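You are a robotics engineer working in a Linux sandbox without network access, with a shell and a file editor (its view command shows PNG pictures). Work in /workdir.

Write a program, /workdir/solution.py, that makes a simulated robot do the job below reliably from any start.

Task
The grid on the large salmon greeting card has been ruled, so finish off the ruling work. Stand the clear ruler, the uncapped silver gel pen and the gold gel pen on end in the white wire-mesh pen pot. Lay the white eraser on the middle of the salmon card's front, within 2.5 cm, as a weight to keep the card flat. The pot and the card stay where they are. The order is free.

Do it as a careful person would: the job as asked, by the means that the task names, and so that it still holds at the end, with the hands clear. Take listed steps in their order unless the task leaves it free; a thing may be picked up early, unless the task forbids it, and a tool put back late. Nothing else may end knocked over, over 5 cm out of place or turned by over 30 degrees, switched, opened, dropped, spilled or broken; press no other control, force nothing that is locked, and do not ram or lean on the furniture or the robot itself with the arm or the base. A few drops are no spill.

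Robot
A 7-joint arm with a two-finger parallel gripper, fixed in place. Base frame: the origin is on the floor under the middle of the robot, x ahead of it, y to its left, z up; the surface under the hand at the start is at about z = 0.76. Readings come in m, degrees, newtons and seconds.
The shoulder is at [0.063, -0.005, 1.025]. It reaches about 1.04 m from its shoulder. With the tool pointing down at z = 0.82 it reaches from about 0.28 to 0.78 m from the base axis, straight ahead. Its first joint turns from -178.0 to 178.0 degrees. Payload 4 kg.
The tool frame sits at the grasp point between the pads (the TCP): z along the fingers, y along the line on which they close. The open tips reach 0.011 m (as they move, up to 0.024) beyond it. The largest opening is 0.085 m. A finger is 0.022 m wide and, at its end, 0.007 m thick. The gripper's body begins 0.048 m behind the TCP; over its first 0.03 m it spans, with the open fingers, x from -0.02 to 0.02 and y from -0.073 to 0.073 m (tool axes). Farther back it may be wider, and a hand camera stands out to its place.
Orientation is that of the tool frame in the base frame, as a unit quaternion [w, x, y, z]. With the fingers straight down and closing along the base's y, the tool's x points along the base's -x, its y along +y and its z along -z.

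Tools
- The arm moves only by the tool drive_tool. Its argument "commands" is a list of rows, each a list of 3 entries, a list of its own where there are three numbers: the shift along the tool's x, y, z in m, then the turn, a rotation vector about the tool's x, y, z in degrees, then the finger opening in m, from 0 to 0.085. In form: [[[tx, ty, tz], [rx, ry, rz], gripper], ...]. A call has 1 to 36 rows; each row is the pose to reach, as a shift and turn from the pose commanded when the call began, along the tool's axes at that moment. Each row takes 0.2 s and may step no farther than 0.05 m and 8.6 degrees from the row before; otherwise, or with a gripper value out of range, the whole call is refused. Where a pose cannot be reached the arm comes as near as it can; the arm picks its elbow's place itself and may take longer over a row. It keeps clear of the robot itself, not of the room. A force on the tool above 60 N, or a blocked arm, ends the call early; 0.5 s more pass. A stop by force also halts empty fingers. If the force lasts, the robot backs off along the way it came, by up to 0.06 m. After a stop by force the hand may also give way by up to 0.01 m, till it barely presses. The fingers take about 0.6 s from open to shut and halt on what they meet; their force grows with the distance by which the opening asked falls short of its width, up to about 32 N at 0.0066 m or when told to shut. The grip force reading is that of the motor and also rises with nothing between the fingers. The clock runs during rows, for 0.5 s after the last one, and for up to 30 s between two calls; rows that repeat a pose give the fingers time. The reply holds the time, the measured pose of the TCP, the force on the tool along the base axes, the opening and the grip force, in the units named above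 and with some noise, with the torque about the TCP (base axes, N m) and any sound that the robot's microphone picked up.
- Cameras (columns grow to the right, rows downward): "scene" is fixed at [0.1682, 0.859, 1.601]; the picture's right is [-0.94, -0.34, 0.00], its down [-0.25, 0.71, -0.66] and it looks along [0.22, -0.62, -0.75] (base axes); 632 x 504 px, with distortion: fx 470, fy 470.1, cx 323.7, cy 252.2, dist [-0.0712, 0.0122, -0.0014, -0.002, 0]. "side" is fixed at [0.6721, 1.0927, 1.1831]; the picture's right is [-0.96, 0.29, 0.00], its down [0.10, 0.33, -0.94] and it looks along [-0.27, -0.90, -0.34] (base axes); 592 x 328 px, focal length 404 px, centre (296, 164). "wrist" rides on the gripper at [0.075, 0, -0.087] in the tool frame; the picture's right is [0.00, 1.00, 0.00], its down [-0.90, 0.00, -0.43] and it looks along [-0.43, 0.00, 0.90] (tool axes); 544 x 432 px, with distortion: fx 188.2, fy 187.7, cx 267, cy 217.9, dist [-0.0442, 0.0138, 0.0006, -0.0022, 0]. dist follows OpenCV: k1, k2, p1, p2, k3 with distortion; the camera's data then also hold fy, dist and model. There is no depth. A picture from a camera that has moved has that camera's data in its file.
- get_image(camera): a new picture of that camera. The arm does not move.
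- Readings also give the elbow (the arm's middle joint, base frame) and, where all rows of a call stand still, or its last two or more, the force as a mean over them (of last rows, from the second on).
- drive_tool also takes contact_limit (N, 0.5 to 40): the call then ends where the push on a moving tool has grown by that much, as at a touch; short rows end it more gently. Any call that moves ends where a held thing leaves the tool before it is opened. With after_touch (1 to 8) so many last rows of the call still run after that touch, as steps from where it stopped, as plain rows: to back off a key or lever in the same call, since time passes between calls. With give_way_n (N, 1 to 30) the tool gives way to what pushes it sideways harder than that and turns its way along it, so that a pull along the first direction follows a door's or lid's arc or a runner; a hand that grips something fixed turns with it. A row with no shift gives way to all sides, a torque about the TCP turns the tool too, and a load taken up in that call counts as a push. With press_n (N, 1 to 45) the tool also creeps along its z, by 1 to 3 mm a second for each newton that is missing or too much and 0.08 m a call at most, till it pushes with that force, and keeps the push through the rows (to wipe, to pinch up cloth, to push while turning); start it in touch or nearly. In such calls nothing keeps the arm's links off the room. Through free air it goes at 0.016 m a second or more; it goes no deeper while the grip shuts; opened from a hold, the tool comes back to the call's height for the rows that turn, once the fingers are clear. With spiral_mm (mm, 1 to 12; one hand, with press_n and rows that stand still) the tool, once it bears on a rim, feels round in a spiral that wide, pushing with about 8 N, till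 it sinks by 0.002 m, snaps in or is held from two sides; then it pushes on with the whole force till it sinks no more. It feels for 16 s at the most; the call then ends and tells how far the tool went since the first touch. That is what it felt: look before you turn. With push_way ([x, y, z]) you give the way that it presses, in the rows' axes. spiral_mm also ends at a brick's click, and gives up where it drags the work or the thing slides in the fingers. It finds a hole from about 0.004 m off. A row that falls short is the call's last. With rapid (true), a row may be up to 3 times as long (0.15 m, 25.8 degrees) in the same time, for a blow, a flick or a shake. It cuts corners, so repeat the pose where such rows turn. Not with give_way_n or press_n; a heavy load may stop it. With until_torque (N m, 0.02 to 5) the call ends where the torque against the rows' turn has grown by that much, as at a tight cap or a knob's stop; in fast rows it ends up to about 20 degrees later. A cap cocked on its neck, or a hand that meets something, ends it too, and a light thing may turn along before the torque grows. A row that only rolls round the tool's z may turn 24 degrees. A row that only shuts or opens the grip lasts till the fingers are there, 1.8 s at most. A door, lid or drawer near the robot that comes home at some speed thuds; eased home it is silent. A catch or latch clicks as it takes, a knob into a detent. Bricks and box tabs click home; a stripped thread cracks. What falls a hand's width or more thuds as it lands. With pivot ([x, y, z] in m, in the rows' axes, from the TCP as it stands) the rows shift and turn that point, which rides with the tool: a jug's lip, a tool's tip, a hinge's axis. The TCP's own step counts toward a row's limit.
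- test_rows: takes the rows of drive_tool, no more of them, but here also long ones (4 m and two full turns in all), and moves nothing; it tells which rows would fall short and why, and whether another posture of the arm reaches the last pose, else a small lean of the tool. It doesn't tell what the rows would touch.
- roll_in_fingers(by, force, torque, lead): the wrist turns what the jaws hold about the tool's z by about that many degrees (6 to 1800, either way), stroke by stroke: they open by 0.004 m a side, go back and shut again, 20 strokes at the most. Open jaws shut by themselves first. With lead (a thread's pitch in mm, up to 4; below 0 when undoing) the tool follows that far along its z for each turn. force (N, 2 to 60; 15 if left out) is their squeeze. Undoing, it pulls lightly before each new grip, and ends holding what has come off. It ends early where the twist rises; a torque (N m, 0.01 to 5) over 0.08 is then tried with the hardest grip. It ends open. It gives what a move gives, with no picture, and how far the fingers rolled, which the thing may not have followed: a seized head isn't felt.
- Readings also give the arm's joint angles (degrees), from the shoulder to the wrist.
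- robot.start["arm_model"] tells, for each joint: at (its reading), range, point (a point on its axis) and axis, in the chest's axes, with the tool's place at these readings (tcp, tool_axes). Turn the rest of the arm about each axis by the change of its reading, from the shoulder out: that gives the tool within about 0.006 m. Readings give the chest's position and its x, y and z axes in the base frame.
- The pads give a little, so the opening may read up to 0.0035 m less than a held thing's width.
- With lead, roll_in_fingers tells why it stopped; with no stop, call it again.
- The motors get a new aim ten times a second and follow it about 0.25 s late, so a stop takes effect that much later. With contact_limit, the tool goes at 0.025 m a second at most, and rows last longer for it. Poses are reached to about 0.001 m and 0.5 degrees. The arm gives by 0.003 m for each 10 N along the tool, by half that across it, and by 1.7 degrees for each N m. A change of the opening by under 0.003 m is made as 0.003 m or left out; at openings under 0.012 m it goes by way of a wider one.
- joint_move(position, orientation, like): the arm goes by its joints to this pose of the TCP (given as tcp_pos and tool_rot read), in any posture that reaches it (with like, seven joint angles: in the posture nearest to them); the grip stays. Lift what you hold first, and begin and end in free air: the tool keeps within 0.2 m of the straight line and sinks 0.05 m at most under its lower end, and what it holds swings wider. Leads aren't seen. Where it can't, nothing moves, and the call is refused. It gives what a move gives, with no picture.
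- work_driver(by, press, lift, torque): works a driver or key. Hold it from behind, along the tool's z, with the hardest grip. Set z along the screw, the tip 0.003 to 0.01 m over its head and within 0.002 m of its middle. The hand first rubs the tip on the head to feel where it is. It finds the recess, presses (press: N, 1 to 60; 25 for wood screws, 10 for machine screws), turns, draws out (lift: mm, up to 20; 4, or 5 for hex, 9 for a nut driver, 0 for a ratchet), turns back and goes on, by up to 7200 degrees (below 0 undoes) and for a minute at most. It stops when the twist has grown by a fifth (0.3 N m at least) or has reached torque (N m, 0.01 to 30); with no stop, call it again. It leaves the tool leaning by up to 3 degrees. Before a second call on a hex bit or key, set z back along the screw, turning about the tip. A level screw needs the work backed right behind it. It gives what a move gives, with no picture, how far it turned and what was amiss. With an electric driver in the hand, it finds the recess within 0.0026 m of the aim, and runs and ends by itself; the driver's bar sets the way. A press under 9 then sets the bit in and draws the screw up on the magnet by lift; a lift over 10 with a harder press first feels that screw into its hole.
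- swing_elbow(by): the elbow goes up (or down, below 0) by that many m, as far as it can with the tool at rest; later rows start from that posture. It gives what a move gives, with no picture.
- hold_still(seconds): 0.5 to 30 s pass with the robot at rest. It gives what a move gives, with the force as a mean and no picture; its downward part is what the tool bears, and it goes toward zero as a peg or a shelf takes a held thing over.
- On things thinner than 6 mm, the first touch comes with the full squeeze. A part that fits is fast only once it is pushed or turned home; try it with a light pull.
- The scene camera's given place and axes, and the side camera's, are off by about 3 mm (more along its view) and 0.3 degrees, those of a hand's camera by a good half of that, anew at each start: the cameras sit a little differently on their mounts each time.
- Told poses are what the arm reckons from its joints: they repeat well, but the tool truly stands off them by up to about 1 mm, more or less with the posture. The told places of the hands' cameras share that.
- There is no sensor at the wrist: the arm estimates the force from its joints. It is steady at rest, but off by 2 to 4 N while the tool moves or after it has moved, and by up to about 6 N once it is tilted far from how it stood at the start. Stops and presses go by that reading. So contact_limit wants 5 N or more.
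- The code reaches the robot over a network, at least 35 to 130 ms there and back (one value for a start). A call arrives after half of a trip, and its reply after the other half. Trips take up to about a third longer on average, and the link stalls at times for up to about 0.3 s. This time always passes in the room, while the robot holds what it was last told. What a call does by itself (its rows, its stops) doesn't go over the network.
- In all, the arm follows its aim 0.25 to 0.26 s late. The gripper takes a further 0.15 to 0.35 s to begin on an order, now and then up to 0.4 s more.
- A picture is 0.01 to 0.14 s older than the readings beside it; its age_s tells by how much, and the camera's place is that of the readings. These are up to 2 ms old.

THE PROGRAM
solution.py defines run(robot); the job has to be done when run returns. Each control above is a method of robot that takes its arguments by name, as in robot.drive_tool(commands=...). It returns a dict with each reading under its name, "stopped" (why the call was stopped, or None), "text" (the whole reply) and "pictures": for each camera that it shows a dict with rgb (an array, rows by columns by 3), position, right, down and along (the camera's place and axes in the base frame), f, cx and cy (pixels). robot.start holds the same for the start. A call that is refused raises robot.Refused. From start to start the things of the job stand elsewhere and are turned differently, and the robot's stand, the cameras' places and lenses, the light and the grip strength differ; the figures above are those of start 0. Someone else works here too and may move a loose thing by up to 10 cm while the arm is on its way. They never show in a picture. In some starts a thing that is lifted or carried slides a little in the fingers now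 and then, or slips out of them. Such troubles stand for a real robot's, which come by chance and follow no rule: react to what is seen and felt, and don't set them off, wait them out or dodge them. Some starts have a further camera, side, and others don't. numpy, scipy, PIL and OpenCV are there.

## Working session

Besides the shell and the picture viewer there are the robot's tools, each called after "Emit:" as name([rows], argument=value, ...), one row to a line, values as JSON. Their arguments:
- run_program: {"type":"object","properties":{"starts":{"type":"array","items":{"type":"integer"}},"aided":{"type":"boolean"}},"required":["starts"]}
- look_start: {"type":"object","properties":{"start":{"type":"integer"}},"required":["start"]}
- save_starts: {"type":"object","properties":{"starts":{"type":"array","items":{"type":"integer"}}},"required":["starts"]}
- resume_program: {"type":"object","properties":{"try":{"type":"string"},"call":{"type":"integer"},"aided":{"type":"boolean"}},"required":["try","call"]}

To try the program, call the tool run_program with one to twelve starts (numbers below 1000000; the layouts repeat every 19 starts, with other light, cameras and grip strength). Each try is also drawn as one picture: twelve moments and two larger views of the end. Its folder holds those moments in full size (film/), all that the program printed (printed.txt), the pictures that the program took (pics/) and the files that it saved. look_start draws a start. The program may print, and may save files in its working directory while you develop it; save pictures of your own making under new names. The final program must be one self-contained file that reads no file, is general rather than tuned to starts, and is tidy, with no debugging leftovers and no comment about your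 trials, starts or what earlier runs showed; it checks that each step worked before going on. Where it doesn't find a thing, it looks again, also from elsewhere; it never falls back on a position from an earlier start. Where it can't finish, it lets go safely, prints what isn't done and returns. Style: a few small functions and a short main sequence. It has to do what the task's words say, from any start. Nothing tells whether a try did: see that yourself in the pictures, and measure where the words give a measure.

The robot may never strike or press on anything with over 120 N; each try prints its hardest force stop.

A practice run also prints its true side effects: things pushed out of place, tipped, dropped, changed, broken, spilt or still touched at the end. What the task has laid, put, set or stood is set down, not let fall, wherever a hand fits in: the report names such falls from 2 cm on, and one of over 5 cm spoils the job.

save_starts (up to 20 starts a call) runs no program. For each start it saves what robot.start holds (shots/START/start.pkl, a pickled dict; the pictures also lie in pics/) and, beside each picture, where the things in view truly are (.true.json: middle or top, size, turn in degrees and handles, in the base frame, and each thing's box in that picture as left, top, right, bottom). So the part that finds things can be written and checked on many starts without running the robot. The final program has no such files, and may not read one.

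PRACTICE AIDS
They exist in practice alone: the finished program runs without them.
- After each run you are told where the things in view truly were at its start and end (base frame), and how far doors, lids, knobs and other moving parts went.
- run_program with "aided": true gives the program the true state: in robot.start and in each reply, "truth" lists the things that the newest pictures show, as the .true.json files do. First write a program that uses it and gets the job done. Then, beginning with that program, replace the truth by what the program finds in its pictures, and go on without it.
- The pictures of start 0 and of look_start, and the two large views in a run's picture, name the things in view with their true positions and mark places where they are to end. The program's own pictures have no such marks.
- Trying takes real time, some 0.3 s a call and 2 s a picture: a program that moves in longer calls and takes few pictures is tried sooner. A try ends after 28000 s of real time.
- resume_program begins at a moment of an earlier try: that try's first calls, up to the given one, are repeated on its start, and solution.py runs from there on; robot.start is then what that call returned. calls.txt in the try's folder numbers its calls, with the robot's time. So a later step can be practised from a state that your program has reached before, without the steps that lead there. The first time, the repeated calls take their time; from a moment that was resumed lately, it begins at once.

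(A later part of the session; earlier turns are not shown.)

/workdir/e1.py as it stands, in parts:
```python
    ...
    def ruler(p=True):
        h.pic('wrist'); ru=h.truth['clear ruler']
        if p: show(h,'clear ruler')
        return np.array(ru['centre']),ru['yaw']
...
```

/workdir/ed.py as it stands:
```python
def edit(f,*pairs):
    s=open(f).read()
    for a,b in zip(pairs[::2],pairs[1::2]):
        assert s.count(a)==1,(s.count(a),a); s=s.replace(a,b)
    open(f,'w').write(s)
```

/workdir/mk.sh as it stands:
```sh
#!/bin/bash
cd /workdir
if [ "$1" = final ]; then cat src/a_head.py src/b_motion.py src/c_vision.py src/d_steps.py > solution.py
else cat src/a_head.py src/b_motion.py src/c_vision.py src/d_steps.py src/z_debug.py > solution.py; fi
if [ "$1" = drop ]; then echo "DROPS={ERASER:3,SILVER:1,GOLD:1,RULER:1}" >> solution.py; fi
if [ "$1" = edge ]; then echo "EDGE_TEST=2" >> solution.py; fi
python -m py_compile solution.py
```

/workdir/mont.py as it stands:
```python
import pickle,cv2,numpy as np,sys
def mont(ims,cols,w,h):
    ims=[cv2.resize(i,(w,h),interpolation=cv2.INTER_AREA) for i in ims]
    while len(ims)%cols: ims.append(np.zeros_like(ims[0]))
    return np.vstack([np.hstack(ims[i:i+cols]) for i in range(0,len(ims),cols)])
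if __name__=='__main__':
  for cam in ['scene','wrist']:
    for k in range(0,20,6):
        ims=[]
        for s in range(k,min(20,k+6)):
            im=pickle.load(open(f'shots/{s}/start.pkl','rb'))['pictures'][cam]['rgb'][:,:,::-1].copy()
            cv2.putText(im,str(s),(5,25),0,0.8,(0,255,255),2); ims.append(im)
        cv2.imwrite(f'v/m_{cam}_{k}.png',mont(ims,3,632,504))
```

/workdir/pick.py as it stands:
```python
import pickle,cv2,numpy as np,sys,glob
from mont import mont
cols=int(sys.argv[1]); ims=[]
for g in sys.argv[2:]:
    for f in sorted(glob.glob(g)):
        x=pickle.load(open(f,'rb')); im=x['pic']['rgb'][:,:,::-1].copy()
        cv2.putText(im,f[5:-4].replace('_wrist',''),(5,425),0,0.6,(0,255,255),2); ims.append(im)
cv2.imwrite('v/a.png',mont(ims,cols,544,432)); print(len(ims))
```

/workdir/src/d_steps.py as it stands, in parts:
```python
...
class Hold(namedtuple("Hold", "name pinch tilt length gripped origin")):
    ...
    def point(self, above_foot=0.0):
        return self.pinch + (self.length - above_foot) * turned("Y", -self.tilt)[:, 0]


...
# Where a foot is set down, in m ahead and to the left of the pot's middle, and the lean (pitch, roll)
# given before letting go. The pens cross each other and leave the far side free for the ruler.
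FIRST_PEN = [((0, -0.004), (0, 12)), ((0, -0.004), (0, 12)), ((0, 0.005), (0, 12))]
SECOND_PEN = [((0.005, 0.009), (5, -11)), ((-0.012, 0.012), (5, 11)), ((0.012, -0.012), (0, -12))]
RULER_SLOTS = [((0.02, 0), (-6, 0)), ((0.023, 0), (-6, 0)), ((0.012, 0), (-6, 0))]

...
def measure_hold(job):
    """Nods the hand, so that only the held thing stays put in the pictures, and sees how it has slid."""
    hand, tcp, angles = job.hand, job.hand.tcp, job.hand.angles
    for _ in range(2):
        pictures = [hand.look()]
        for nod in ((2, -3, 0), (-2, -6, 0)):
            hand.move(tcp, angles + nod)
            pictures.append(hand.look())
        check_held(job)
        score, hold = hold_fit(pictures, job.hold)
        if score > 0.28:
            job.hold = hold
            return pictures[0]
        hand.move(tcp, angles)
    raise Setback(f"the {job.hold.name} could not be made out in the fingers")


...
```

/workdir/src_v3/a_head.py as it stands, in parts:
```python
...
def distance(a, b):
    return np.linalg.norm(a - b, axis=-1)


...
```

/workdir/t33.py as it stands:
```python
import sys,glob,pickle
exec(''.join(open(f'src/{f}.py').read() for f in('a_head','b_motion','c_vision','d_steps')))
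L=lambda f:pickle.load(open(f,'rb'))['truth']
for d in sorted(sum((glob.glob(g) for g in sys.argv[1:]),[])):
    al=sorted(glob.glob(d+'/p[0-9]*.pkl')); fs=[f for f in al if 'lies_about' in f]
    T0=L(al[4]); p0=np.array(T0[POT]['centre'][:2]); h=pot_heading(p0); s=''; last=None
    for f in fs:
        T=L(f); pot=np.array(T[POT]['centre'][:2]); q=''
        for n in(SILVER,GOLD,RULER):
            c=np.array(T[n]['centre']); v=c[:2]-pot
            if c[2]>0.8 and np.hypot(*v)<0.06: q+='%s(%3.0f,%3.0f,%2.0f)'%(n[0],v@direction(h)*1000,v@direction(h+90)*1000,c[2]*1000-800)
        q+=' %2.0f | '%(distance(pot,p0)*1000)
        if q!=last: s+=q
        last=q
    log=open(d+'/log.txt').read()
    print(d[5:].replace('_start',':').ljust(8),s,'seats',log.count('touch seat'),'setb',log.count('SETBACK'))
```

```bash
cd /workdir && for s in 346 347; do echo == $s; grep -B1 -A0 "touch seat" runs/033_start$s/log.txt | cut -c1-260; grep "^hold" runs/033_start$s/log.txt; done; echo == 340; grep -n "^hold\|SETBACK\|close_on" runs/033_start340/log.txt
```

```text
== 346
      drive_tool 29 141.0 [0.4044, 0.0877, 0.8855] [63.2, 55.9, 2.4, 115.7, 57.7, 80.8, 8.1] [-1.0, -1.4, -1.4] 0.0083 26.1 stopped in row 25: the force on the tool changed by as much as was asked; the commanded pose now lies on the row's line, as far along as
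touch seat True left 18.0
--
      drive_tool 29 197.4 [0.4168, 0.0864, 1.0192] [68.9, 37.9, 12.8, 115.4, 56.7, 86.4, 27.9] [-1.2, -1.8, -4.0] 0.014 25.7 stopped in row 11: the force on the tool changed by as much as was asked; the commanded pose now lies on the row's line, as far along a
touch seat True left 143.9
--
      drive_tool 29 214.5 [0.4104, 0.1029, 0.8953] [69.1, 56.2, 10.2, 112.8, 54.2, 78.8, 15.0] [-1.4, -0.1, -5.5] 0.014 26.0 stopped in row 24: the force on the tool changed by as much as was asked; the commanded pose now lies on the row's line, as far along a
touch seat True left 21.0
--
      drive_tool 29 330.7 [0.4226, 0.0621, 1.0575] [39.8, 27.0, -21.3, 115.1, 62.1, 97.3, 30.2] [-1.8, -0.9, -3.7] 0.0324 25.9 stopped in row 15: the force on the tool changed by as much as was asked; the commanded pose now lies on the row's line, as far along
touch seat True left 133.0
--
      drive_tool 29 348.1 [0.4245, 0.0587, 0.9452] [41.8, 42.0, -18.4, 119.9, 65.0, 89.3, 12.7] [0.5, -1.5, -2.3] 0.0324 25.9 stopped in row 24: the force on the tool changed by as much as was asked; the commanded pose now lies on the row's line, as far along 
touch seat True left 21.3
hold 15 silver gel pen 0.58 pivot 0 slide -1 err [1. 2. 0.]
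hold 18 silver gel pen 0.41 pivot 0 slide 0 err [2. 2. 0.]
hold 25 gold gel pen 0.73 pivot 0 slide 0 err [-0.  0.  0.]
hold 28 gold gel pen 0.69 pivot -1 slide -1 err [-1. -0. -1.]
hold 31 gold gel pen 0.67 pivot -1 slide -1 err [-1. -1. -1.]
hold 40 clear ruler 0.63 pivot 0 slide 1 err [ 0.  0. -0.]
hold 43 clear ruler 0.68 pivot 0 slide 0 err [-1.  0.  0.]
hold 46 clear ruler 0.68 pivot 0 slide 0 err [-1.  0. -1.]
== 347
      drive_tool 29 132.0 [0.3048, 0.042, 0.9565] [55.3, 46.3, -16.0, 124.1, 45.2, 94.7, -0.6] [-2.5, -1.5, -2.2] 0.0083 20.9 stopped in row 29: the force on the tool changed by as much as was asked; the commanded pose now lies on the row's line, as far along 
touch seat True left 88.9
--
      drive_tool 29 149.7 [0.3051, 0.0425, 0.8856] [56.2, 57.7, -14.0, 122.1, 47.2, 88.3, -7.1] [-2.8, -0.3, -0.6] 0.0083 20.6 stopped in row 25: the force on the tool changed by as much as was asked; the commanded pose now lies on the row's line, as far along
touch seat True left 17.6
--
      drive_tool 29 214.0 [0.3184, 0.0422, 0.8961] [61.1, 54.7, -5.1, 122.1, 46.6, 84.2, -0.7] [-4.1, -1.0, 0.9] 0.0141 21.0 stopped in row 23: the force on the tool changed by as much as was asked; the commanded pose now lies on the row's line, as far along a
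touch seat True left 21.9
--
      drive_tool 29 328.6 [0.3197, 0.0148, 0.9444] [46.2, 39.8, -19.9, 128.8, 49.8, 87.6, 1.9] [-2.2, -0.3, 0.8] 0.0323 20.7 stopped in row 24: the force on the tool changed by as much as was asked; the commanded pose now lies on the row's line, as far along a
touch seat True left 21.7
hold 15 silver gel pen 0.72 pivot -1 slide 0 err [ 1.  1. -0.]
hold 18 silver gel pen 0.62 pivot -1 slide 1 err [2. 1. 0.]
hold 21 silver gel pen 0.61 pivot -1 slide 1 err [2. 0. 0.]
hold 28 gold gel pen 0.74 pivot -1 slide 0 err [-2. -0. -1.]
hold 31 gold gel pen 0.75 pivot -1 slide 0 err [-1. -1. -1.]
hold 40 clear ruler 0.49 pivot 0 slide -1 err [-1.  1. -1.]
hold 43 clear ruler 0.59 pivot 0 slide -1 err [-0.  0. -0.]
== 340
50:close_on 9 eraser 0.35 [0.4983 0.478 ] -90 moved [0. 0.] err [ 1. -0.]
79:close_on 14 silver gel pen 0.63 [0.431  0.1815] -1 moved [0. 0.] err [1. 0.]
86:hold 15 silver gel pen 0.60 pivot 2 slide 0 err [-1. -0.  2.]
91:hold 18 silver gel pen 0.27 pivot -2 slide -4 err [-3.  1. -4.]
95:hold 21 silver gel pen 0.26 pivot -1 slide -3 err [-2.  2. -3.]
97:SETBACK
125:close_on 26 silver gel pen 0.64 [0.432  0.1823] 0 moved [0. 1.] err [1. 1.]
132:hold 27 silver gel pen 0.37 pivot -1 slide -4 err [-4.  1. -2.]
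137:hold 30 silver gel pen 0.30 pivot 2 slide 0 err [-0.  1.  2.]
166:close_on 37 gold gel pen 0.58 [0.437  0.3518] -2 moved [ 0. -1.] err [ 7. -0.]
173:hold 38 gold gel pen 0.75 pivot 0 slide -2 err [ 8. -1.  4.]
178:hold 41 gold gel pen 0.74 pivot 0 slide -2 err [ 8. -1.  5.]
221:close_on 49 clear ruler 0.70 [0.283  0.4644] -180 moved [0. 0.] err [2. 1.]
228:hold 50 clear ruler 0.61 pivot 1 slide -1 err [-1. -0.  1.]
233:hold 53 clear ruler 0.56 pivot 0 slide 2 err [-1.  1. -0.]
```

```bash
cd /workdir && ls runs/033_start340/p01[4-9]* && python pick.py 3 'runs/033_start340/p014*' 'runs/033_start340/p015*' 'runs/033_start340/p018*' && grep -h "^hold" runs/02[0-8]*/log.txt runs/03[03]*/log.txt | awk '{n=$3; s=($3=="clear")?$5:$6; print n, s}' | sort -k1,1 -k2,2n | awk '{c[$1]++; if(c[$1]<=14) l[$1]=l[$1]" "$2} END{for(k in c) print k, c[k], l[k]}'; grep "^hold" runs/02[0-8]*/log.txt runs/03[03]*/log.txt | awk '{s=($3=="clear")?$5:$6; if(s<0.36) print}'
```

```text
runs/033_start340/p014_pick_up-close_on.pkl
runs/033_start340/p015_stand_in_pot-measure_hold.pkl
runs/033_start340/p016_stand_in_pot-measure_hold.pkl
runs/033_start340/p017_stand_in_pot-measure_hold.pkl
runs/033_start340/p018_seat-measure_hold.pkl
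runs/033_start340/p019_seat-measure_hold.pkl
3
gold 80  0.13 0.14 0.40 0.45 0.57 0.57 0.58 0.61 0.61 0.61 0.62 0.62 0.63 0.63
clear 85  0.43 0.45 0.46 0.48 0.48 0.48 0.49 0.49 0.49 0.50 0.50 0.50 0.50 0.50
silver 88  0.26 0.27 0.28 0.28 0.30 0.36 0.37 0.37 0.38 0.38 0.39 0.41 0.41 0.41
runs/020_start221/log.txt:hold 19 silver gel pen 0.28 pivot -14 slide 2 err [ 13.   1. -12.]
runs/020_start221/log.txt:hold 38 gold gel pen 0.13 pivot 34 slide 5 err [ 24.  -1. -14.]
runs/020_start221/log.txt:hold 41 gold gel pen 0.14 pivot 35 slide 5 err [ 24.  -0. -14.]
runs/030_start306/log.txt:hold 28 silver gel pen 0.28 pivot 0 slide 0 err [ 2.  2. -0.]
runs/033_start340/log.txt:hold 18 silver gel pen 0.27 pivot -2 slide -4 err [-3.  1. -4.]
runs/033_start340/log.txt:hold 21 silver gel pen 0.26 pivot -1 slide -3 err [-2.  2. -3.]
runs/033_start340/log.txt:hold 30 silver gel pen 0.30 pivot 2 slide 0 err [-0.  1.  2.]
```

View /workdir/v/a.png

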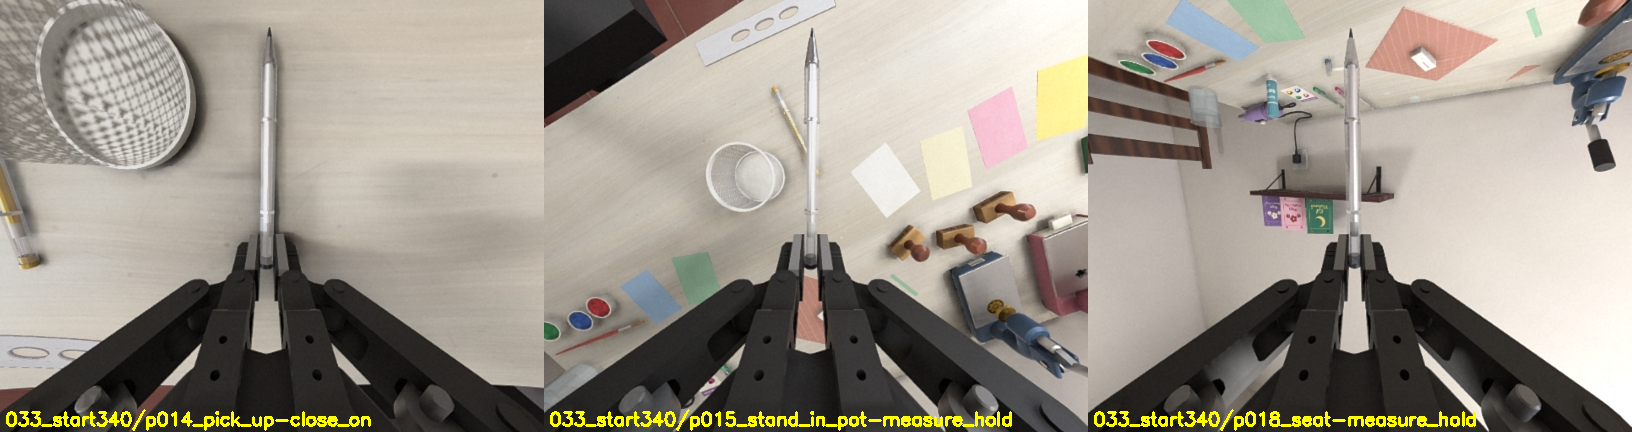

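```bash
cd /workdir && PYTHONPATH=. python - <<'E'
from ed import edit
edit('src/d_steps.py',
'''given before letting go. The pens cross each other and leave the far side free for the ruler.
FIRST_PEN = [((0, -0.004), (0, 12)), ((0, -0.004), (0, 12)), ((0, 0.005), (0, 12))]
SECOND_PEN = [((0.005, 0.009), (5, -11)), ((-0.012, 0.012), (5, 11)), ((0.012, -0.012), (0, -12))]
RULER_SLOTS = [((0.02, 0), (-6, 0)), ((0.023, 0), (-6, 0)), ((0.012, 0), (-6, 0))]''',
'''given before letting go. The pens lean apart and leave the far side free for the ruler.
# Each first choice is tried twice, as the force reading can feign a touch.
FIRST_PEN = 2 * [((0, -0.004), (0, 12))] + [((0, 0.005), (0, 12))]
SECOND_PEN = 2 * [((0.005, 0.009), (5, -11))] + [((-0.012, 0.012), (5, 11)), ((0.012, -0.012), (0, -12))]
RULER_SLOTS = 2 * [((0.021, 0), (-6, 0))] + [((0.025, 0), (-6, 0)), ((0.014, 0), (-6, 0))]''',
'''    """Nods the hand, so that only the held thing stays put in the pictures, and sees how it has slid."""''',
'''    """Nods the hand, so that only the held thing stays put in the pictures, and sees how it has slid.
    A fit that bears out the last one counts for more."""''',
'''        if score > 0.28:''',
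'''        if score + 0.08 * (distance(hold.point(), job.hold.point()) < 0.012) > 0.28:''')
E
./mk.sh; awk 'length>120' src/d_steps.py | wc -l
```

```text
0
```

Emit:
run_program(starts=[350,351,352,353,354,355,356,357,358,359], aided=true)

```text
start 350: the program ran to its end; ended at 409 s after 201 calls; force stops 0; side effects: none; picture: runs/034_start350/film.png
truly, at the start (base frame, m): clear ruler middle [0.423, 0.365, 0.761], turned 26.0 degrees; pen pot middle [0.322, 0.202, 0.809], turned -145.0 degrees; silver gel pen middle [0.43, 0.28, 0.764], turned -90.0 degrees; gold gel pen middle [0.43, 0.45, 0.765], turned -90.0 degrees; eraser middle [0.456, 0.579, 0.766], turned -90.0 degrees; card front top [0.771, 0.351, 0.767], turned -90.0 degrees; blue note card middle [0.572, 0.045, 0.76], turned -85.0 degrees; glue stick cap middle [0.695, 0.025, 0.835], turned -90.0 degrees; red paint pan middle [0.54, -0.05, 0.766], turned -90.0 degrees; green note card middle [0.58, 0.155, 0.76], turned -107.0 degrees; blue paint pan middle [0.548, -0.103, 0.766], turned -90.0 degrees; glue stick middle [0.695, 0.025, 0.801], turned -90.0 degrees; art brush middle [0.6, -0.11, 0.765], turned 86.0 degrees; green paint pan middle [0.537, -0.175, 0.766], turned -90.0 degrees; grey pen cap middle [0.721, 0.166, 0.765], turned 60.0 degrees; brush water cup middle [0.66, -0.198, 0.803], turned -90.0 degrees
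truly, at the end (base frame, m): clear ruler middle [0.348, 0.184, 0.869], turned 145.0 degrees; pen pot middle [0.322, 0.202, 0.809], turned -145.0 degrees; silver gel pen middle [0.305, 0.184, 0.834], turned -106.0 degrees; gold gel pen middle [0.331, 0.226, 0.834], turned -132.0 degrees; eraser middle [0.775, 0.35, 0.767], turned -154.0 degrees; card front top [0.772, 0.35, 0.761], turned -90.0 degrees; glue stick cap middle [0.695, 0.025, 0.835], turned -90.0 degrees; glue stick middle [0.695, 0.025, 0.801], turned -90.0 degrees; blue note card middle [0.572, 0.045, 0.76], turned -85.0 degrees; green note card middle [0.58, 0.155, 0.76], turned -107.0 degrees; grey pen cap middle [0.721, 0.166, 0.765], turned 60.0 degrees; red paint pan middle [0.54, -0.05, 0.766], turned -90.0 degrees; green finished card cover middle [0.912, -0.015, 1.13], turned to 55.0 degrees (shut 1.0, open 178.0); gold pen cap middle [0.331, 0.237, 0.883], turned -134.0 degrees; white card offcut middle [0.745, 0.185, 0.76], turned -15.0 degrees; art brush middle [0.6, -0.11, 0.765], turned 86.0 degrees
truly, parts that move: heat tool switch slides from 0 (shut) to 13 (open) mm: 0 at the start, 0 to 0 on the way, 0 at the end; card cover turns from 0 (shut) to 178 (open) degrees: 4.9 at the start, -0 to 4.9 on the way, 0.3 at the end; green finished card cover turns from 1 (shut) to 178 (open) degrees: 55 at the start, 55 to 55 on the way, 55 at the end
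Setback: the clear ruler does not jut out far enough.
Done.
t 408.9 pictures 51

start 351: the program ran to its end; ended at 473 s after 216 calls; force stops 0; side effects: none; picture: runs/034_start351/film.png
truly, at the start (base frame, m): clear ruler middle [0.283, 0.142, 0.761], turned -99.0 degrees; pen pot middle [0.444, 0.323, 0.809], turned -177.0 degrees; silver gel pen middle [0.43, 0.23, 0.764], turned -90.0 degrees; gold gel pen middle [0.43, 0.4, 0.765], turned -90.0 degrees; eraser middle [0.452, 0.504, 0.766], turned -90.0 degrees; card front top [0.771, 0.3, 0.767], turned -90.0 degrees; gold pen cap middle [0.483, 0.399, 0.766], turned -90.0 degrees
truly, at the end (base frame, m): clear ruler middle [0.474, 0.31, 0.869], turned -25.0 degrees; pen pot middle [0.444, 0.323, 0.809], turned -177.0 degrees; silver gel pen middle [0.431, 0.322, 0.823], turned 84.0 degrees; gold gel pen middle [0.441, 0.314, 0.827], turned -4.0 degrees; eraser middle [0.775, 0.298, 0.767], turned 22.0 degrees; card front top [0.772, 0.3, 0.761], turned -90.0 degrees; glue stick cap middle [0.695, -0.025, 0.835], turned -90.0 degrees; glue stick middle [0.695, -0.025, 0.801], turned -90.0 degrees; green note card middle [0.58, 0.105, 0.76], turned -107.0 degrees; blue note card middle [0.572, -0.005, 0.76], turned -85.0 degrees; grey pen cap middle [0.721, 0.116, 0.765], turned 60.0 degrees; red paint pan middle [0.54, -0.1, 0.766], turned -90.0 degrees; white card offcut middle [0.745, 0.135, 0.76], turned -15.0 degrees; green finished card cover middle [0.912, -0.065, 1.13], turned to 55.0 degrees (shut 1.0, open 178.0); blue stick-on gem middle [0.776, -0.021, 0.763], turned -90.0 degrees; green pen cap middle [0.802, 0.033, 0.766], turned 89.0 degrees
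truly, parts that move: heat tool switch slides from 0 (shut) to 13 (open) mm: 0 at the start, 0 to 0 on the way, 0 at the end; card cover turns from 0 (shut) to 178 (open) degrees: 4.9 at the start, -0 to 4.9 on the way, 0.3 at the end; green finished card cover turns from 1 (shut) to 178 (open) degrees: 55 at the start, 55 to 55 on the way, 55 at the end
Setback: the clear ruler does not jut out far enough.
Done.
t 472.4 pictures 54

start 352: the program ran to its end; ended at 480 s after 225 calls; force stops 0; side effects: none; picture: runs/034_start352/film.png
truly, at the start (base frame, m): clear ruler middle [0.373, 0.34, 0.761], turned -4.0 degrees; pen pot middle [0.312, 0.088, 0.809], turned -152.0 degrees; silver gel pen middle [0.38, 0.23, 0.764], turned -90.0 degrees; gold gel pen middle [0.38, 0.4, 0.765], turned -90.0 degrees; eraser middle [0.436, 0.532, 0.766], turned -90.0 degrees; card front top [0.721, 0.3, 0.767], turned -90.0 degrees
truly, at the end (base frame, m): clear ruler middle [0.33, 0.063, 0.869], turned 127.0 degrees; pen pot middle [0.316, 0.085, 0.809], turned -155.0 degrees; silver gel pen middle [0.338, 0.067, 0.834], turned -91.0 degrees; gold gel pen middle [0.292, 0.085, 0.833], turned -145.0 degrees; eraser middle [0.727, 0.3, 0.767], turned -156.0 degrees; card front top [0.722, 0.3, 0.761], turned -90.0 degrees; glue stick cap middle [0.645, -0.025, 0.835], turned -90.0 degrees; glue stick middle [0.645, -0.025, 0.801], turned -90.0 degrees; grey pen cap middle [0.671, 0.116, 0.765], turned 60.0 degrees; green note card middle [0.53, 0.105, 0.76], turned -107.0 degrees; green finished card cover middle [0.862, -0.065, 1.13], turned to 55.0 degrees (shut 1.0, open 178.0); blue note card middle [0.522, -0.005, 0.76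], turned -85.0 degrees; white card offcut middle [0.695, 0.135, 0.76], turned -15.0 degrees; green pen cap middle [0.752, 0.033, 0.766], turned 89.0 degrees; blue stick-on gem middle [0.726, -0.021, 0.763], turned -90.0 degrees; pink pen cap middle [0.777, 0.081, 0.766], turned 84.0 degrees
truly, parts that move: heat tool switch slides from 0 (shut) to 13 (open) mm: 0 at the start, 0 to 0 on the way, 0 at the end; card cover turns from 0 (shut) to 178 (open) degrees: 4.9 at the start, -0 to 4.9 on the way, 0.4 at the end; green finished card cover turns from 1 (shut) to 178 (open) degrees: 55 at the start, 55 to 55 on the way, 55 at the end
Setback: the silver gel pen has slipped out.
Setback: the silver gel pen was not found.
Setback: the silver gel pen was not found.
Setback: the silver gel pen was not found.
Setback: the silver gel pen was not found.
Not done: the silver gel pen could not be put in place.
t 480.4 pictures 71

start 353: the program ran to its end; ended at 370 s after 183 calls; force stops 0; side effects: none; picture: runs/034_start353/film.png
truly, at the start (base frame, m): clear ruler middle [0.313, 0.247, 0.761], turned -170.0 degrees; pen pot middle [0.404, 0.076, 0.809], turned -141.0 degrees; silver gel pen middle [0.38, 0.18, 0.764], turned -90.0 degrees; gold gel pen middle [0.38, 0.35, 0.765], turned -90.0 degrees; eraser middle [0.375, 0.459, 0.766], turned -90.0 degrees; card front top [0.721, 0.25, 0.767], turned -90.0 degrees; gold pen cap middle [0.433, 0.349, 0.766], turned -90.0 degrees; white note card middle [0.525, 0.45, 0.76], turned -76.0 degrees; green note card middle [0.53, 0.055, 0.76], turned -107.0 degrees
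truly, at the end (base frame, m): clear ruler middle [0.421, 0.048, 0.869], turned -58.0 degrees; pen pot middle [0.404, 0.076, 0.809], turned -141.0 degrees; silver gel pen middle [0.384, 0.061, 0.833], turned 2.0 degrees; gold gel pen middle [0.422, 0.093, 0.833], turned -147.0 degrees; eraser middle [0.725, 0.248, 0.767], turned -160.0 degrees; card front top [0.722, 0.25, 0.761], turned -90.0 degrees; gold pen cap middle [0.425, 0.106, 0.882], turned -151.0 degrees; glue stick cap middle [0.645, -0.075, 0.835], turned -90.0 degrees; glue stick middle [0.645, -0.075, 0.801], turned -90.0 degrees; grey pen cap middle [0.671, 0.066, 0.765], turned 60.0 degrees; green note card middle [0.53, 0.055, 0.76], turned -107.0 degrees; green finished card cover middle [0.862, -0.115, 1.13], turned to 55.0 degrees (shut 1.0, open 178.0); white card offcut middle [0.695, 0.085, 0.76], turned -15.0 degrees; blue note card middle [0.522, -0.055, 0.76], turned -85.0 degrees; green pen cap middle [0.752, -0.017, 0.766], turned 89.0 degrees; pink pen cap middle [0.777, 0.031, 0.766], turned 84.0 degrees
truly, parts that move: heat tool switch slides from 0 (shut) to 13 (open) mm: 0 at the start, 0 to 0 on the way, 0 at the end; card cover turns from 0 (shut) to 178 (open) degrees: 4.9 at the start, -0 to 4.9 on the way, 0.3 at the end; embossing press lever turns from 0 (shut) to 50 (open) degrees: -0 at the start, -0 to -0 on the way, -0 at the end; green finished card cover turns from 1 (shut) to 178 (open) degrees: 55 at the start, 55 to 55 on the way, 55 at the end
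Setback: the move was stopped in row 1: the held thing left the tool; the commanded pose is now the measured one.
Done.
t 370.3 pictures 47

start 354: the program ran to its end; ended at 346 s after 164 calls; force stops 0; side effects: none; picture: runs/034_start354/film.png
truly, at the start (base frame, m): clear ruler middle [0.308, 0.357, 0.761], turned -3.0 degrees; pen pot middle [0.232, 0.209, 0.809], turned 16.0 degrees; silver gel pen middle [0.38, 0.28, 0.764], turned -90.0 degrees; gold gel pen middle [0.38, 0.45, 0.765], turned -90.0 degrees; eraser middle [0.403, 0.552, 0.766], turned -90.0 degrees; card front top [0.721, 0.35, 0.767], turned -90.0 degrees; green note card middle [0.53, 0.155, 0.76], turned -107.0 degrees; gold pen cap middle [0.433, 0.449, 0.766], turned -90.0 degrees; blue note card middle [0.522, 0.045, 0.76], turned -85.0 degrees; glue stick cap middle [0.645, 0.025, 0.835], turned -90.0 degrees
truly, at the end (base frame, m): clear ruler middle [0.255, 0.185, 0.869], turned 135.0 degrees; pen pot middle [0.232, 0.209, 0.809], turned 16.0 degrees; silver gel pen middle [0.214, 0.191, 0.833], turned -104.0 degrees; gold gel pen middle [0.246, 0.23, 0.833], turned -134.0 degrees; eraser middle [0.723, 0.349, 0.767], turned -152.0 degrees; card front top [0.722, 0.35, 0.761], turned -90.0 degrees; glue stick cap middle [0.645, 0.025, 0.835], turned -90.0 degrees; glue stick middle [0.645, 0.025, 0.801], turned -90.0 degrees; green finished card cover middle [0.862, -0.015, 1.13], turned to 55.0 degrees (shut 1.0, open 178.0); green note card middle [0.53, 0.155, 0.76], turned -107.0 degrees; grey pen cap middle [0.671, 0.166, 0.765], turned 60.0 degrees; blue note card middle [0.522, 0.045, 0.76], turned -85.0 degrees; white card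 offcut middle [0.695, 0.185, 0.76], turned -15.0 degrees; green pen cap middle [0.752, 0.083, 0.766], turned 89.0 degrees; blue stick-on gem middle [0.726, 0.029, 0.763], turned -90.0 degrees; gold stick-on gem middle [0.726, 0.001, 0.763], turned -90.0 degrees
truly, parts that move: heat tool switch slides from 0 (shut) to 13 (open) mm: 0 at the start, 0 to 0 on the way, 0 at the end; card cover turns from 0 (shut) to 178 (open) degrees: 4.9 at the start, -0 to 4.9 on the way, 0.3 at the end; green finished card cover turns from 1 (shut) to 178 (open) degrees: 55 at the start, 55 to 55 on the way, 55 at the end
Done.
t 345.5 pictures 44

start 355: the program ran to its end; ended at 529 s after 238 calls; force stops 0; side effects: none; picture: runs/034_start355/film.png
truly, at the start (base frame, m): clear ruler middle [0.291, 0.297, 0.761], turned 70.0 degrees; pen pot middle [0.452, -0.06, 0.809], turned -178.0 degrees; silver gel pen middle [0.43, 0.28, 0.764], turned -90.0 degrees; gold gel pen middle [0.43, 0.45, 0.765], turned -90.0 degrees; eraser middle [0.466, 0.571, 0.766], turned -90.0 degrees; card front top [0.771, 0.35, 0.767], turned -90.0 degrees; green note card middle [0.58, 0.155, 0.76], turned -107.0 degrees
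truly, at the end (base frame, m): clear ruler middle [0.46, -0.091, 0.869], turned 105.0 degrees; pen pot middle [0.452, -0.06, 0.809], turned -178.0 degrees; silver gel pen middle [0.429, -0.066, 0.833], turned 173.0 degrees; gold gel pen middle [0.471, -0.044, 0.833], turned -163.0 degrees; eraser middle [0.774, 0.348, 0.767], turned -154.0 degrees; card front top [0.772, 0.35, 0.761], turned -90.0 degrees; gold pen cap middle [0.478, -0.033, 0.882], turned -167.0 degrees; glue stick cap middle [0.695, 0.025, 0.835], turned -90.0 degrees; glue stick middle [0.695, 0.025, 0.801], turned -90.0 degrees; blue note card middle [0.572, 0.045, 0.76], turned -85.0 degrees; green note card middle [0.58, 0.155, 0.76], turned -107.0 degrees; grey pen cap middle [0.721, 0.166, 0.765], turned 60.0 degrees; red paint pan middle [0.54, -0.05, 0.766], turned -90.0 degrees; green finished card cover middle [0.912, -0.015, 1.13], turned to 55.0 degrees (shut 1.0, open 178.0); white card offcut middle [0.745, 0.185, 0.76], turned -15.0 degrees; art brush middle [0.6, -0.11, 0.765], turned 86.0 degrees
truly, parts that move: heat tool switch slides from 0 (shut) to 13 (open) mm: 0 at the start, 0 to 0 on the way, 0 at the end; card cover turns from 0 (shut) to 178 (open) degrees: 4.9 at the start, -0 to 4.9 on the way, 0.3 at the end; green finished card cover turns from 1 (shut) to 178 (open) degrees: 55 at the start, 55 to 55 on the way, 55 at the end
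Setback: the move was stopped in row 7: the held thing left the tool; the commanded pose is now the measured one.
Setback: the move was stopped in row 12: the held thing left the tool; the commanded pose is now the measured one.
Done.
t 528.6 pictures 59

start 356: the program ran to its end; ended at 343 s after 163 calls; force stops 0; side effects: none; picture: runs/034_start356/film.png
truly, at the start (base frame, m): clear ruler middle [0.365, 0.299, 0.761], turned 5.0 degrees; pen pot middle [0.403, 0.045, 0.809], turned 8.0 degrees; silver gel pen middle [0.38, 0.23, 0.764], turned -90.0 degrees; gold gel pen middle [0.38, 0.4, 0.765], turned -90.0 degrees; eraser middle [0.404, 0.538, 0.766], turned -90.0 degrees; card front top [0.721, 0.301, 0.767], turned -90.0 degrees; glue stick cap middle [0.645, -0.025, 0.835], turned -90.0 degrees; blue note card middle [0.522, -0.005, 0.76], turned -85.0 degrees; green note card middle [0.53, 0.105, 0.76], turned -107.0 degrees; glue stick middle [0.645, -0.025, 0.801], turned -90.0 degrees; red paint pan middle [0.49, -0.1, 0.766], turned -90.0 degrees; blue paint pan middle [0.498, -0.153, 0.766], turned -90.0 degrees; art brush middle [0.55, -0.16, 0.765], turned 86.0 degrees; grey pen cap middle [0.671, 0.116, 0.765], turned 60.0 degrees; white card offcut middle [0.695, 0.135, 0.76], turned -15.0 degrees; green paint pan middle [0.487, -0.225, 0.766], turned -90.0 degrees
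truly, at the end (base frame, m): clear ruler middle [0.418, 0.016, 0.869], turned 119.0 degrees; pen pot middle [0.403, 0.045, 0.809], turned 8.0 degrees; silver gel pen middle [0.382, 0.032, 0.834], turned -135.0 degrees; gold gel pen middle [0.421, 0.062, 0.833], turned -155.0 degrees; eraser middle [0.725, 0.299, 0.767], turned -156.0 degrees; card front top [0.722, 0.3, 0.761], turned -90.0 degrees; gold pen cap middle [0.424, 0.075, 0.882], turned -159.0 degrees; glue stick cap middle [0.645, -0.025, 0.835], turned -90.0 degrees; glue stick middle [0.645, -0.025, 0.801], turned -90.0 degrees; grey pen cap middle [0.671, 0.116, 0.765], turned 60.0 degrees; green note card middle [0.53, 0.105, 0.76], turned -107.0 degrees; green finished card cover middle [0.862, -0.065, 1.13], turned to 55.0 degrees (shut 1.0, open 178.0); blue note card middle [0.522, -0.005, 0.76], turned -85.0 degrees; white card offcut middle [0.695, 0.135, 0.76], turned -15.0 degrees; green pen cap middle [0.752, 0.033, 0.766], turned 89.0 degrees; blue stick-on gem middle [0.726, -0.021, 0.763], turned -90.0 degrees
truly, parts that move: heat tool switch slides from 0 (shut) to 13 (open) mm: 0 at the start, 0 to 0 on the way, 0 at the end; card cover turns from 0 (shut) to 178 (open) degrees: 4.9 at the start, -0 to 4.9 on the way, 0.4 at the end; green finished card cover turns from 1 (shut) to 178 (open) degrees: 55 at the start, 55 to 55 on the way, 55 at the end
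Done.
t 342.6 pictures 44

start 357: the program ran to its end; ended at 337 s after 163 calls; force stops 0; side effects: none; picture: runs/034_start357/film.png
truly, at the start (base frame, m): clear ruler middle [0.226, 0.244, 0.761], turned -75.0 degrees; pen pot middle [0.404, -0.009, 0.809], turned 60.0 degrees; silver gel pen middle [0.38, 0.18, 0.764], turned -90.0 degrees; gold gel pen middle [0.38, 0.35, 0.765], turned -90.0 degrees; eraser middle [0.374, 0.481, 0.766], turned -90.0 degrees; card front top [0.721, 0.25, 0.767], turned -90.0 degrees; green note card middle [0.53, 0.055, 0.76], turned -107.0 degrees; gold pen cap middle [0.433, 0.349, 0.766], turned -90.0 degrees
truly, at the end (base frame, m): clear ruler middle [0.421, -0.039, 0.853], turned -74.0 degrees; pen pot middle [0.415, -0.013, 0.809], turned 69.0 degrees; silver gel pen middle [0.437, -0.018, 0.829], turned -161.0 degrees; gold gel pen middle [0.431, 0.008, 0.833], turned -155.0 degrees; eraser middle [0.724, 0.248, 0.767], turned -159.0 degrees; card front top [0.722, 0.25, 0.761], turned -90.0 degrees; gold pen cap middle [0.427, 0.022, 0.882], turned -159.0 degrees; glue stick cap middle [0.645, -0.075, 0.835], turned -90.0 degrees; glue stick middle [0.645, -0.075, 0.801], turned -90.0 degrees; grey pen cap middle [0.671, 0.066, 0.765], turned 60.0 degrees; green note card middle [0.53, 0.055, 0.76], turned -107.0 degrees; green finished card cover middle [0.862, -0.115, 1.13], turned to 55.0 degrees (shut 1.0, open 178.0); white card offcut middle [0.695, 0.085, 0.76], turned -15.0 degrees; blue note card middle [0.522, -0.055, 0.76], turned -85.0 degrees; green pen cap middle [0.752, -0.017, 0.766], turned 89.0 degrees; pink pen cap middle [0.777, 0.031, 0.766], turned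 84.0 degrees
truly, parts that move: heat tool switch slides from 0 (shut) to 13 (open) mm: 0 at the start, 0 to 0 on the way, 0 at the end; card cover turns from 0 (shut) to 178 (open) degrees: 4.9 at the start, -0 to 4.9 on the way, 0.4 at the end; embossing press lever turns from 0 (shut) to 50 (open) degrees: -0 at the start, -0 to -0 on the way, -0 at the end; green finished card cover turns from 1 (shut) to 178 (open) degrees: 55 at the start, 55 to 55 on the way, 55 at the end
Done.
t 336.7 pictures 44

start 358: the program ran to its end; ended at 418 s after 193 calls; force stops 0; side effects: none; picture: runs/034_start358/film.png
truly, at the start (base frame, m): clear ruler middle [0.223, 0.303, 0.761], turned -85.0 degrees; pen pot middle [0.29, 0.05, 0.809], turned -143.0 degrees; silver gel pen middle [0.38, 0.18, 0.764], turned -90.0 degrees; gold gel pen middle [0.38, 0.35, 0.765], turned -90.0 degrees; eraser middle [0.425, 0.455, 0.766], turned -90.0 degrees; card front top [0.721, 0.25, 0.767], turned -90.0 degrees
truly, at the end (base frame, m): clear ruler middle [0.304, 0.02, 0.869], turned -63.0 degrees; pen pot middle [0.29, 0.049, 0.809], turned -142.0 degrees; silver gel pen middle [0.267, 0.038, 0.834], turned -135.0 degrees; gold gel pen middle [0.306, 0.067, 0.833], turned -152.0 degrees; eraser middle [0.724, 0.248, 0.767], turned -159.0 degrees; card front top [0.722, 0.25, 0.761], turned -90.0 degrees; glue stick cap middle [0.645, -0.075, 0.835], turned -90.0 degrees; glue stick middle [0.645, -0.075, 0.801], turned -90.0 degrees; grey pen cap middle [0.671, 0.066, 0.765], turned 60.0 degrees; green note card middle [0.53, 0.055, 0.76], turned -107.0 degrees; green finished card cover middle [0.862, -0.115, 1.13], turned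 to 55.0 degrees (shut 1.0, open 178.0); white card offcut middle [0.695, 0.085, 0.76], turned -15.0 degrees; blue note card middle [0.522, -0.055, 0.76], turned -85.0 degrees; green pen cap middle [0.752, -0.017, 0.766], turned 89.0 degrees; gold pen cap middle [0.309, 0.08, 0.882], turned -157.0 degrees; pink pen cap middle [0.777, 0.031, 0.766], turned 84.0 degrees
truly, parts that move: heat tool switch slides from 0 (shut) to 13 (open) mm: 0 at the start, 0 to 0 on the way, 0 at the end; card cover turns from 0 (shut) to 178 (open) degrees: 4.9 at the start, -0 to 4.9 on the way, 0.4 at the end; embossing press lever turns from 0 (shut) to 50 (open) degrees: -0 at the start, -0 to -0 on the way, -0 at the end; green finished card cover turns from 1 (shut) to 178 (open) degrees: 55 at the start, 55 to 55 on the way, 55 at the end
Setback: the clear ruler does not jut out far enough.
Done.
t 417.6 pictures 48

start 359: the program ran to its end; ended at 337 s after 166 calls; force stops 0; side effects: none; picture: runs/034_start359/film.png
truly, at the start (base frame, m): clear ruler middle [0.279, 0.378, 0.761], turned -96.0 degrees; pen pot middle [0.467, 0.264, 0.809], turned -173.0 degrees; silver gel pen middle [0.43, 0.18, 0.764], turned -90.0 degrees; gold gel pen middle [0.43, 0.35, 0.765], turned -90.0 degrees; eraser middle [0.496, 0.478, 0.766], turned -90.0 degrees; card front top [0.771, 0.25, 0.767], turned -90.0 degrees
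truly, at the end (base frame, m): clear ruler middle [0.497, 0.251, 0.869], turned -26.0 degrees; pen pot middle [0.467, 0.264, 0.809], turned -173.0 degrees; silver gel pen middle [0.474, 0.288, 0.833], turned 95.0 degrees; gold gel pen middle [0.457, 0.24, 0.836], turned 88.0 degrees; eraser middle [0.774, 0.246, 0.767], turned -161.0 degrees; card front top [0.772, 0.25, 0.761], turned -90.0 degrees; glue stick cap middle [0.695, -0.075, 0.835], turned -90.0 degrees; glue stick middle [0.695, -0.075, 0.801], turned -90.0 degrees; green note card middle [0.58, 0.055, 0.76], turned -107.0 degrees; blue note card middle [0.572, -0.055, 0.76], turned -85.0 degrees; grey pen cap middle [0.721, 0.066, 0.765], turned 60.0 degrees; white card offcut middle [0.745, 0.085, 0.76], turned -15.0 degrees; red paint pan middle [0.54, -0.15, 0.766], turned -90.0 degrees; green finished card cover middle [0.912, -0.115, 1.13], turned to 55.0 degrees (shut 1.0, open 178.0); gold stick-on gem middle [0.776, -0.099, 0.763], turned -90.0 degrees; pink pen cap middle [0.827, 0.031, 0.766], turned 84.0 degrees
truly, parts that move: heat tool switch slides from 0 (shut) to 13 (open) mm: 0 at the start, 0 to 0 on the way, 0 at the end; card cover turns from 0 (shut) to 178 (open) degrees: 4.9 at the start, 0.2 to 4.9 on the way, 0.4 at the end; embossing press lever turns from 0 (shut) to 50 (open) degrees: -0 at the start, -0 to -0 on the way, -0 at the end; green finished card cover turns from 1 (shut) to 178 (open) degrees: 55 at the start, 55 to 55 on the way, 55 at the end
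Done.
t 337.0 pictures 44
```

```bash
cd /workdir && python t33.py 'runs/034*'; grep "^hold" runs/034*/log.txt | awk '{s=($3=="clear")?$5:$6; if(s<0.36) print}'; grep -h "^touch" runs/03[34]*/log.txt | awk '{print $2,$3,$5}' | sort -k1,1 -k3,3n | awk '{l[$1" "$2]=l[$1" "$2]" "int($3)} END{for(k in l) print k, l[k]}'
```

```text
034:350  s( -3,-25,34)  0 | s( -3,-25,34)g( -7, 25,34)  0 | s( -3,-25,34)g( -7, 25,34)c( 32,  1,69)  0 |  seats 4 setb 1
034:351  g(  2,-10,28)  0 | s(-11, -6,23)g(  1, -9,27)  0 | s(-11, -6,23)g(  1, -9,27)c( 33,  1,69)  0 |  seats 5 setb 1
034:352  s( 21, 13,33)g(-12,-21,33)  0 | s( 27,  8,34)g(-14,-20,33)c( 26, -1,69)  5 |  seats 3 setb 5
034:353  s(  3,-25,33)  0 | s(  3,-25,33)g( -5, 24,33)  0 | s(  2,-25,33)g( -5, 24,33)c( 33, -1,69)  0 |  seats 3 setb 1
034:354  s( -0,-25,33)  0 | s( -0,-25,33)g( -5, 25,33)  0 | s( -0,-25,33)g( -5, 25,33)c( 33, -1,69)  0 |  seats 3 setb 0
034:355  s( -1,-24,33)  0 | s( -1,-24,33)g(-10, 23,33)  0 | s( -1,-24,33)g(-10, 23,33)c( 32, -1,69)  0 |  seats 3 setb 2
034:356  s(  1,-26,34)  0 | s(  1,-26,34)g( -6, 23,33)  0 | s(  2,-25,34)g( -7, 24,33)c( 33, -0,69)  0 |  seats 3 setb 0
034:357  s( 14, 12,30)  0 | s( 18,  9,29)g( -7, 24,33)  0 | s( 12, 19,29)g(-15, 22,33)c( 27, -3,53) 12 |  seats 3 setb 0
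034:358  s(  0,-26,34)  0 | s(  0,-26,34)g( -8, 23,33)  0 | s( -1,-25,34)g( -9, 22,33)c( 32, -1,69)  1 |  seats 3 setb 1
034:359  g(  2,-26,36)  0 | s( -5, 25,33)g(  2,-26,36)  0 | s( -5, 25,33)g(  2,-26,36)c( 33,  2,69)  0 |  seats 3 setb 0
runs/034_start351/log.txt:hold 34 silver gel pen 0.34 pivot 1 slide 0 err [ 1. -1.  0.]
runs/034_start356/log.txt:hold 18 silver gel pen 0.35 pivot -1 slide 0 err [ 1.  2. -1.]
pick_up True  2 3 3 3 3 3 3 3 3 3 4 4 4 4 4 4 4 4 4 4 4 4 4 4 4 4 4 4 4 4 4 4 4 4 4 4 4 4 4 4 4 4 5 5 5 5 5 5 5 5 5 5 5 5 5 6
lay_eraser True  11 11 12 12 12 12 12 12 12 12 12 13 13 13 13 13 14 15 18 18
seat True  13 15 15 16 16 16 16 17 17 17 17 17 18 18 18 18 18 18 18 18 19 19 19 19 19 19 19 19 19 19 19 19 20 20 20 20 20 20 20 20 20 20 20 20 20 20 20 21 21 21 21 21 21 21 21 21 21 21 21 21 36 54 55 88 133 143
pick_up False  2 2 3 3 3 3 3 3
recover True  5
slide_ruler True  6 6 6 6 6 6 6 7 7 7 7 7 7 7 7 7 7 7 7 7 7 7 7 8 8
```

```bash
cd /workdir && echo == 357; grep -n -B3 -A9 "touch seat" runs/034_start357/log.txt | head -14 | cut -c1-170; grep "^hold\|close_on\|pen pot reach 0.12" runs/034_start357/log.txt | head -8; echo == 352; grep -n -B6 -A1 -m1 "SETBACK" runs/034_start352/log.txt | cut -c1-230; for s in 350 351 358; do echo == $s; grep -m1 -B14 SETBACK runs/034_start$s/log.txt | cut -c1-130 | grep -v "^ *drive_tool [0-9] "; done
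```

```text
== 357
90-      drive_tool 2 122.7 [0.3906, 0.0125, 1.0387] [51.1, 32.8, -1.1, 118.4, 55.5, 94.8, 23.5] [-1.8, -0.1, 4.1] 0.0089 33.2  
91-      drive_tool 29 129.1 [0.3905, 0.0117, 0.9534] [51.1, 45.2, -1.0, 120.0, 55.5, 86.9, 12.0] [-1.4, 0.2, 6.2] 0.0089 32.8  
92-      drive_tool 29 134.7 [0.39, 0.0123, 0.8858] [51.4, 55.8, -0.7, 118.5, 56.2, 81.9, 4.7] [-0.8, 0.1, 8.2] 0.0084 32.3 stopped in row 25: the force on the tool chang
93:touch seat True left 18.1
94-      drive_tool 4 136.1 [0.3659, 0.0044, 0.8855] [55.7, 55.4, 0.5, 124.2, 55.5, 78.0, -11.4] [-0.2, 1.2, 5.9] 0.0084 32.3  
95-      drive_tool 3 137.8 [0.3659, 0.0042, 0.8856] [55.9, 55.4, 0.5, 124.6, 55.8, 77.8, -11.7] [-0.9, 0.4, 4.8] 0.0251 0.1  
96-      drive_tool 6 139.6 [0.3657, 0.0042, 0.9352] [55.6, 47.1, 0.1, 125.9, 54.9, 81.9, -6.1] [-1.4, -0.6, 5.8] 0.0251 0.1  
97-      drive_tool 3 140.7 [0.3654, 0.0049, 1.0203] [52.5, 33.7, -2.4, 122.9, 53.1, 92.6, 18.0] [-1.8, 0.1, 5.3] 0.0251 0.1  
98-      drive_tool 13 143.9 [0.3656, 0.0044, 1.02] [7.1, 4.5, 16.3, 107.9, -10.0, 72.7, 121.5] [0.4, -0.7, -0.5] 0.0251 0.1  
99-      drive_tool 3 145.8 [0.3661, 0.0044, 1.02] [7.0, 4.5, 16.3, 107.8, -10.0, 72.8, 121.4] [0.5, -0.6, -0.3] 0.0848 0.1  
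100-      joint_move 0 148.7 [0.4166, -0.159, 1.0195] [-41.4, 20.6, -0.4, 91.6, -21.7, 81.6, 125.6] [2.6, 0.1, -0.7] 0.0848 0.0  
101-fit 21 pen pot reach 0.12 0.72 [ 0.402 -0.006] 0 err [-2.  3.]
102-fit 21 silver gel pen reach 0.3 0.44 [0.243 0.232] 101 err [-177.  250.]
--
fit 5 pen pot reach 0.12 0.71 [ 0.404 -0.006] 0 err [-0.  3.]
close_on 9 eraser 0.34 [0.3721 0.481 ] -92 moved [-1. -1.] err [-1. -0.]
close_on 14 silver gel pen 0.55 [0.377  0.1822] 2 moved [-1.  0.] err [-3.  2.]
hold 15 silver gel pen 0.55 pivot 0 slide 0 err [2. 2. 1.]
fit 15 pen pot reach 0.12 0.75 [ 0.402 -0.008] 0 err [-2.  1.]
hold 18 silver gel pen 0.49 pivot 0 slide 0 err [2. 2. 1.]
fit 21 pen pot reach 0.12 0.72 [ 0.402 -0.006] 0 err [-2.  3.]
close_on 24 gold gel pen 0.63 [0.384  0.3536] -1 moved [0. 2.] err [4. 1.]
== 352
88-      drive_tool 2 126.3 [0.2956, 0.1043, 1.0402] [60.4, 28.2, -22.6, 119.5, 44.3, 102.8, 15.8] [-0.3, 2.5, 0.7] 0.0093 24.0  
89-hold 18 silver gel pen 0.58 pivot -1 slide 0 err [ 1. -0. -1.]
90-      drive_tool 2 127.7 [0.2968, 0.1054, 1.0381] [64.2, 34.4, -20.9, 121.3, 45.8, 105.5, 10.0] [1.3, 1.7, 1.0] 0.0093 23.7  
91-      drive_tool 29 134.1 [0.2966, 0.1055, 0.9524] [66.0, 47.5, -18.7, 122.6, 46.9, 96.5, -1.1] [0.2, 2.9, 1.8] 0.0093 24.0  
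92-      drive_tool 29 139.7 [0.2965, 0.1057, 0.8855] [67.3, 58.1, -16.6, 121.1, 49.1, 90.6, -7.7] [1.6, 2.1, 1.4] 0.0 17.0 stopped in row 25: the force on the tool changed by as much as was asked; the commanded pose now lies on t
93-touch seat True left 18.4
94:SETBACK
95-      drive_tool 3 141.4 [0.2965, 0.1056, 0.8855] [67.3, 58.1, -16.6, 121.1, 49.1, 90.6, -7.7] [1.6, 2.0, 1.5] 0.0149 0.1  
== 350
      drive_tool 10 260.3 [0.2807, 0.4588, 0.7839] [11.9, 63.8, -62.6, 122.8, -60.1, -30.5, 114.1] [-4.2, -2.1, 2.7] 0.0487 34.5  
      joint_move 0 278.0 [0.4162, 0.3955, 1.0199] [35.3, 37.0, 1.4, 64.0, -24.0, 88.3, 113.1] [-3.5, -1.5, 1.0] 0.0851 0.1  
fit 37 clear ruler reach 0.12 0.81 [0.28  0.462] 0 err [-1.  1.]
fit 37 table's edge reach 0.12 0.61 [0.24  0.462] 0 err None
      drive_tool 22 288.3 [0.2043, 0.4622, 0.9459] [96.1, 27.6, 16.5, 94.0, 14.3, 57.0, -89.2] [-1.1, 0.9, 0.7] 0.0504 0.0  
find_close 38 clear ruler 0.26 [0.291 0.465] 0 moved [11.  3.] err [-46. -11.]
fit 38 clear ruler reach 0.12 0.76 [0.337 0.476] 0 err [-0.  0.]
SETBACK
== 351
      drive_tool 16 298.5 [0.2831, 0.4149, 0.7849] [4.3, 66.5, -67.4, 128.5, -59.5, -34.7, 117.5] [0.0, 0.5, 1.3] 0.049 31.6  
      joint_move 0 318.2 [0.4149, 0.3451, 1.0205] [31.3, 32.1, 2.6, 72.6, -24.4, 86.0, 116.7] [-0.8, 1.7, -0.6] 0.0853 0.1  
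fit 40 clear ruler reach 0.12 0.71 [0.281 0.418] 0 err [-2.  0.]
fit 40 table's edge reach 0.12 0.59 [0.238 0.418] 0 err None
      drive_tool 21 329.2 [0.2055, 0.4175, 0.9448] [98.0, 22.5, 18.4, 103.0, 16.3, 53.1, -90.5] [-0.9, -0.7, 1.1] 0.0503 0.0  
find_close 41 clear ruler 0.26 [0.292 0.418] 0 moved [11.  0.] err [-42.  11.]
fit 41 clear ruler reach 0.12 0.70 [0.335 0.407] 0 err [1. 0.]
SETBACK
== 358
      joint_move 0 268.4 [0.3611, 0.4503, 1.02] [40.8, 38.6, -4.5, 61.3, -20.9, 88.5, 110.1] [-1.5, -0.7, -1.3] 0.0853 0.0  
fit 34 clear ruler reach 0.12 0.72 [0.229 0.539] 1 err [-2.  1.]
fit 34 table's edge reach 0.12 0.55 [0.189 0.539] 0 err None
      drive_tool 12 275.5 [0.2537, 0.4956, 0.9811] [82.3, 19.7, 20.4, 100.9, -16.7, 39.0, 19.9] [0.5, -0.8, 0.3] 0.0505 0.0  
      drive_tool 11 279.3 [0.1526, 0.5371, 0.9443] [102.2, 37.0, 19.0, 78.1, 9.6, 65.6, -89.6] [0.1, 0.2, 1.7] 0.0505 0.1  
find_close 35 clear ruler 0.22 [0.235 0.529] 1 moved [  6. -10.] err [-54.  10.]
fit 35 clear ruler reach 0.12 0.71 [0.289 0.518] 1 err [ 0. -1.]
SETBACK
```

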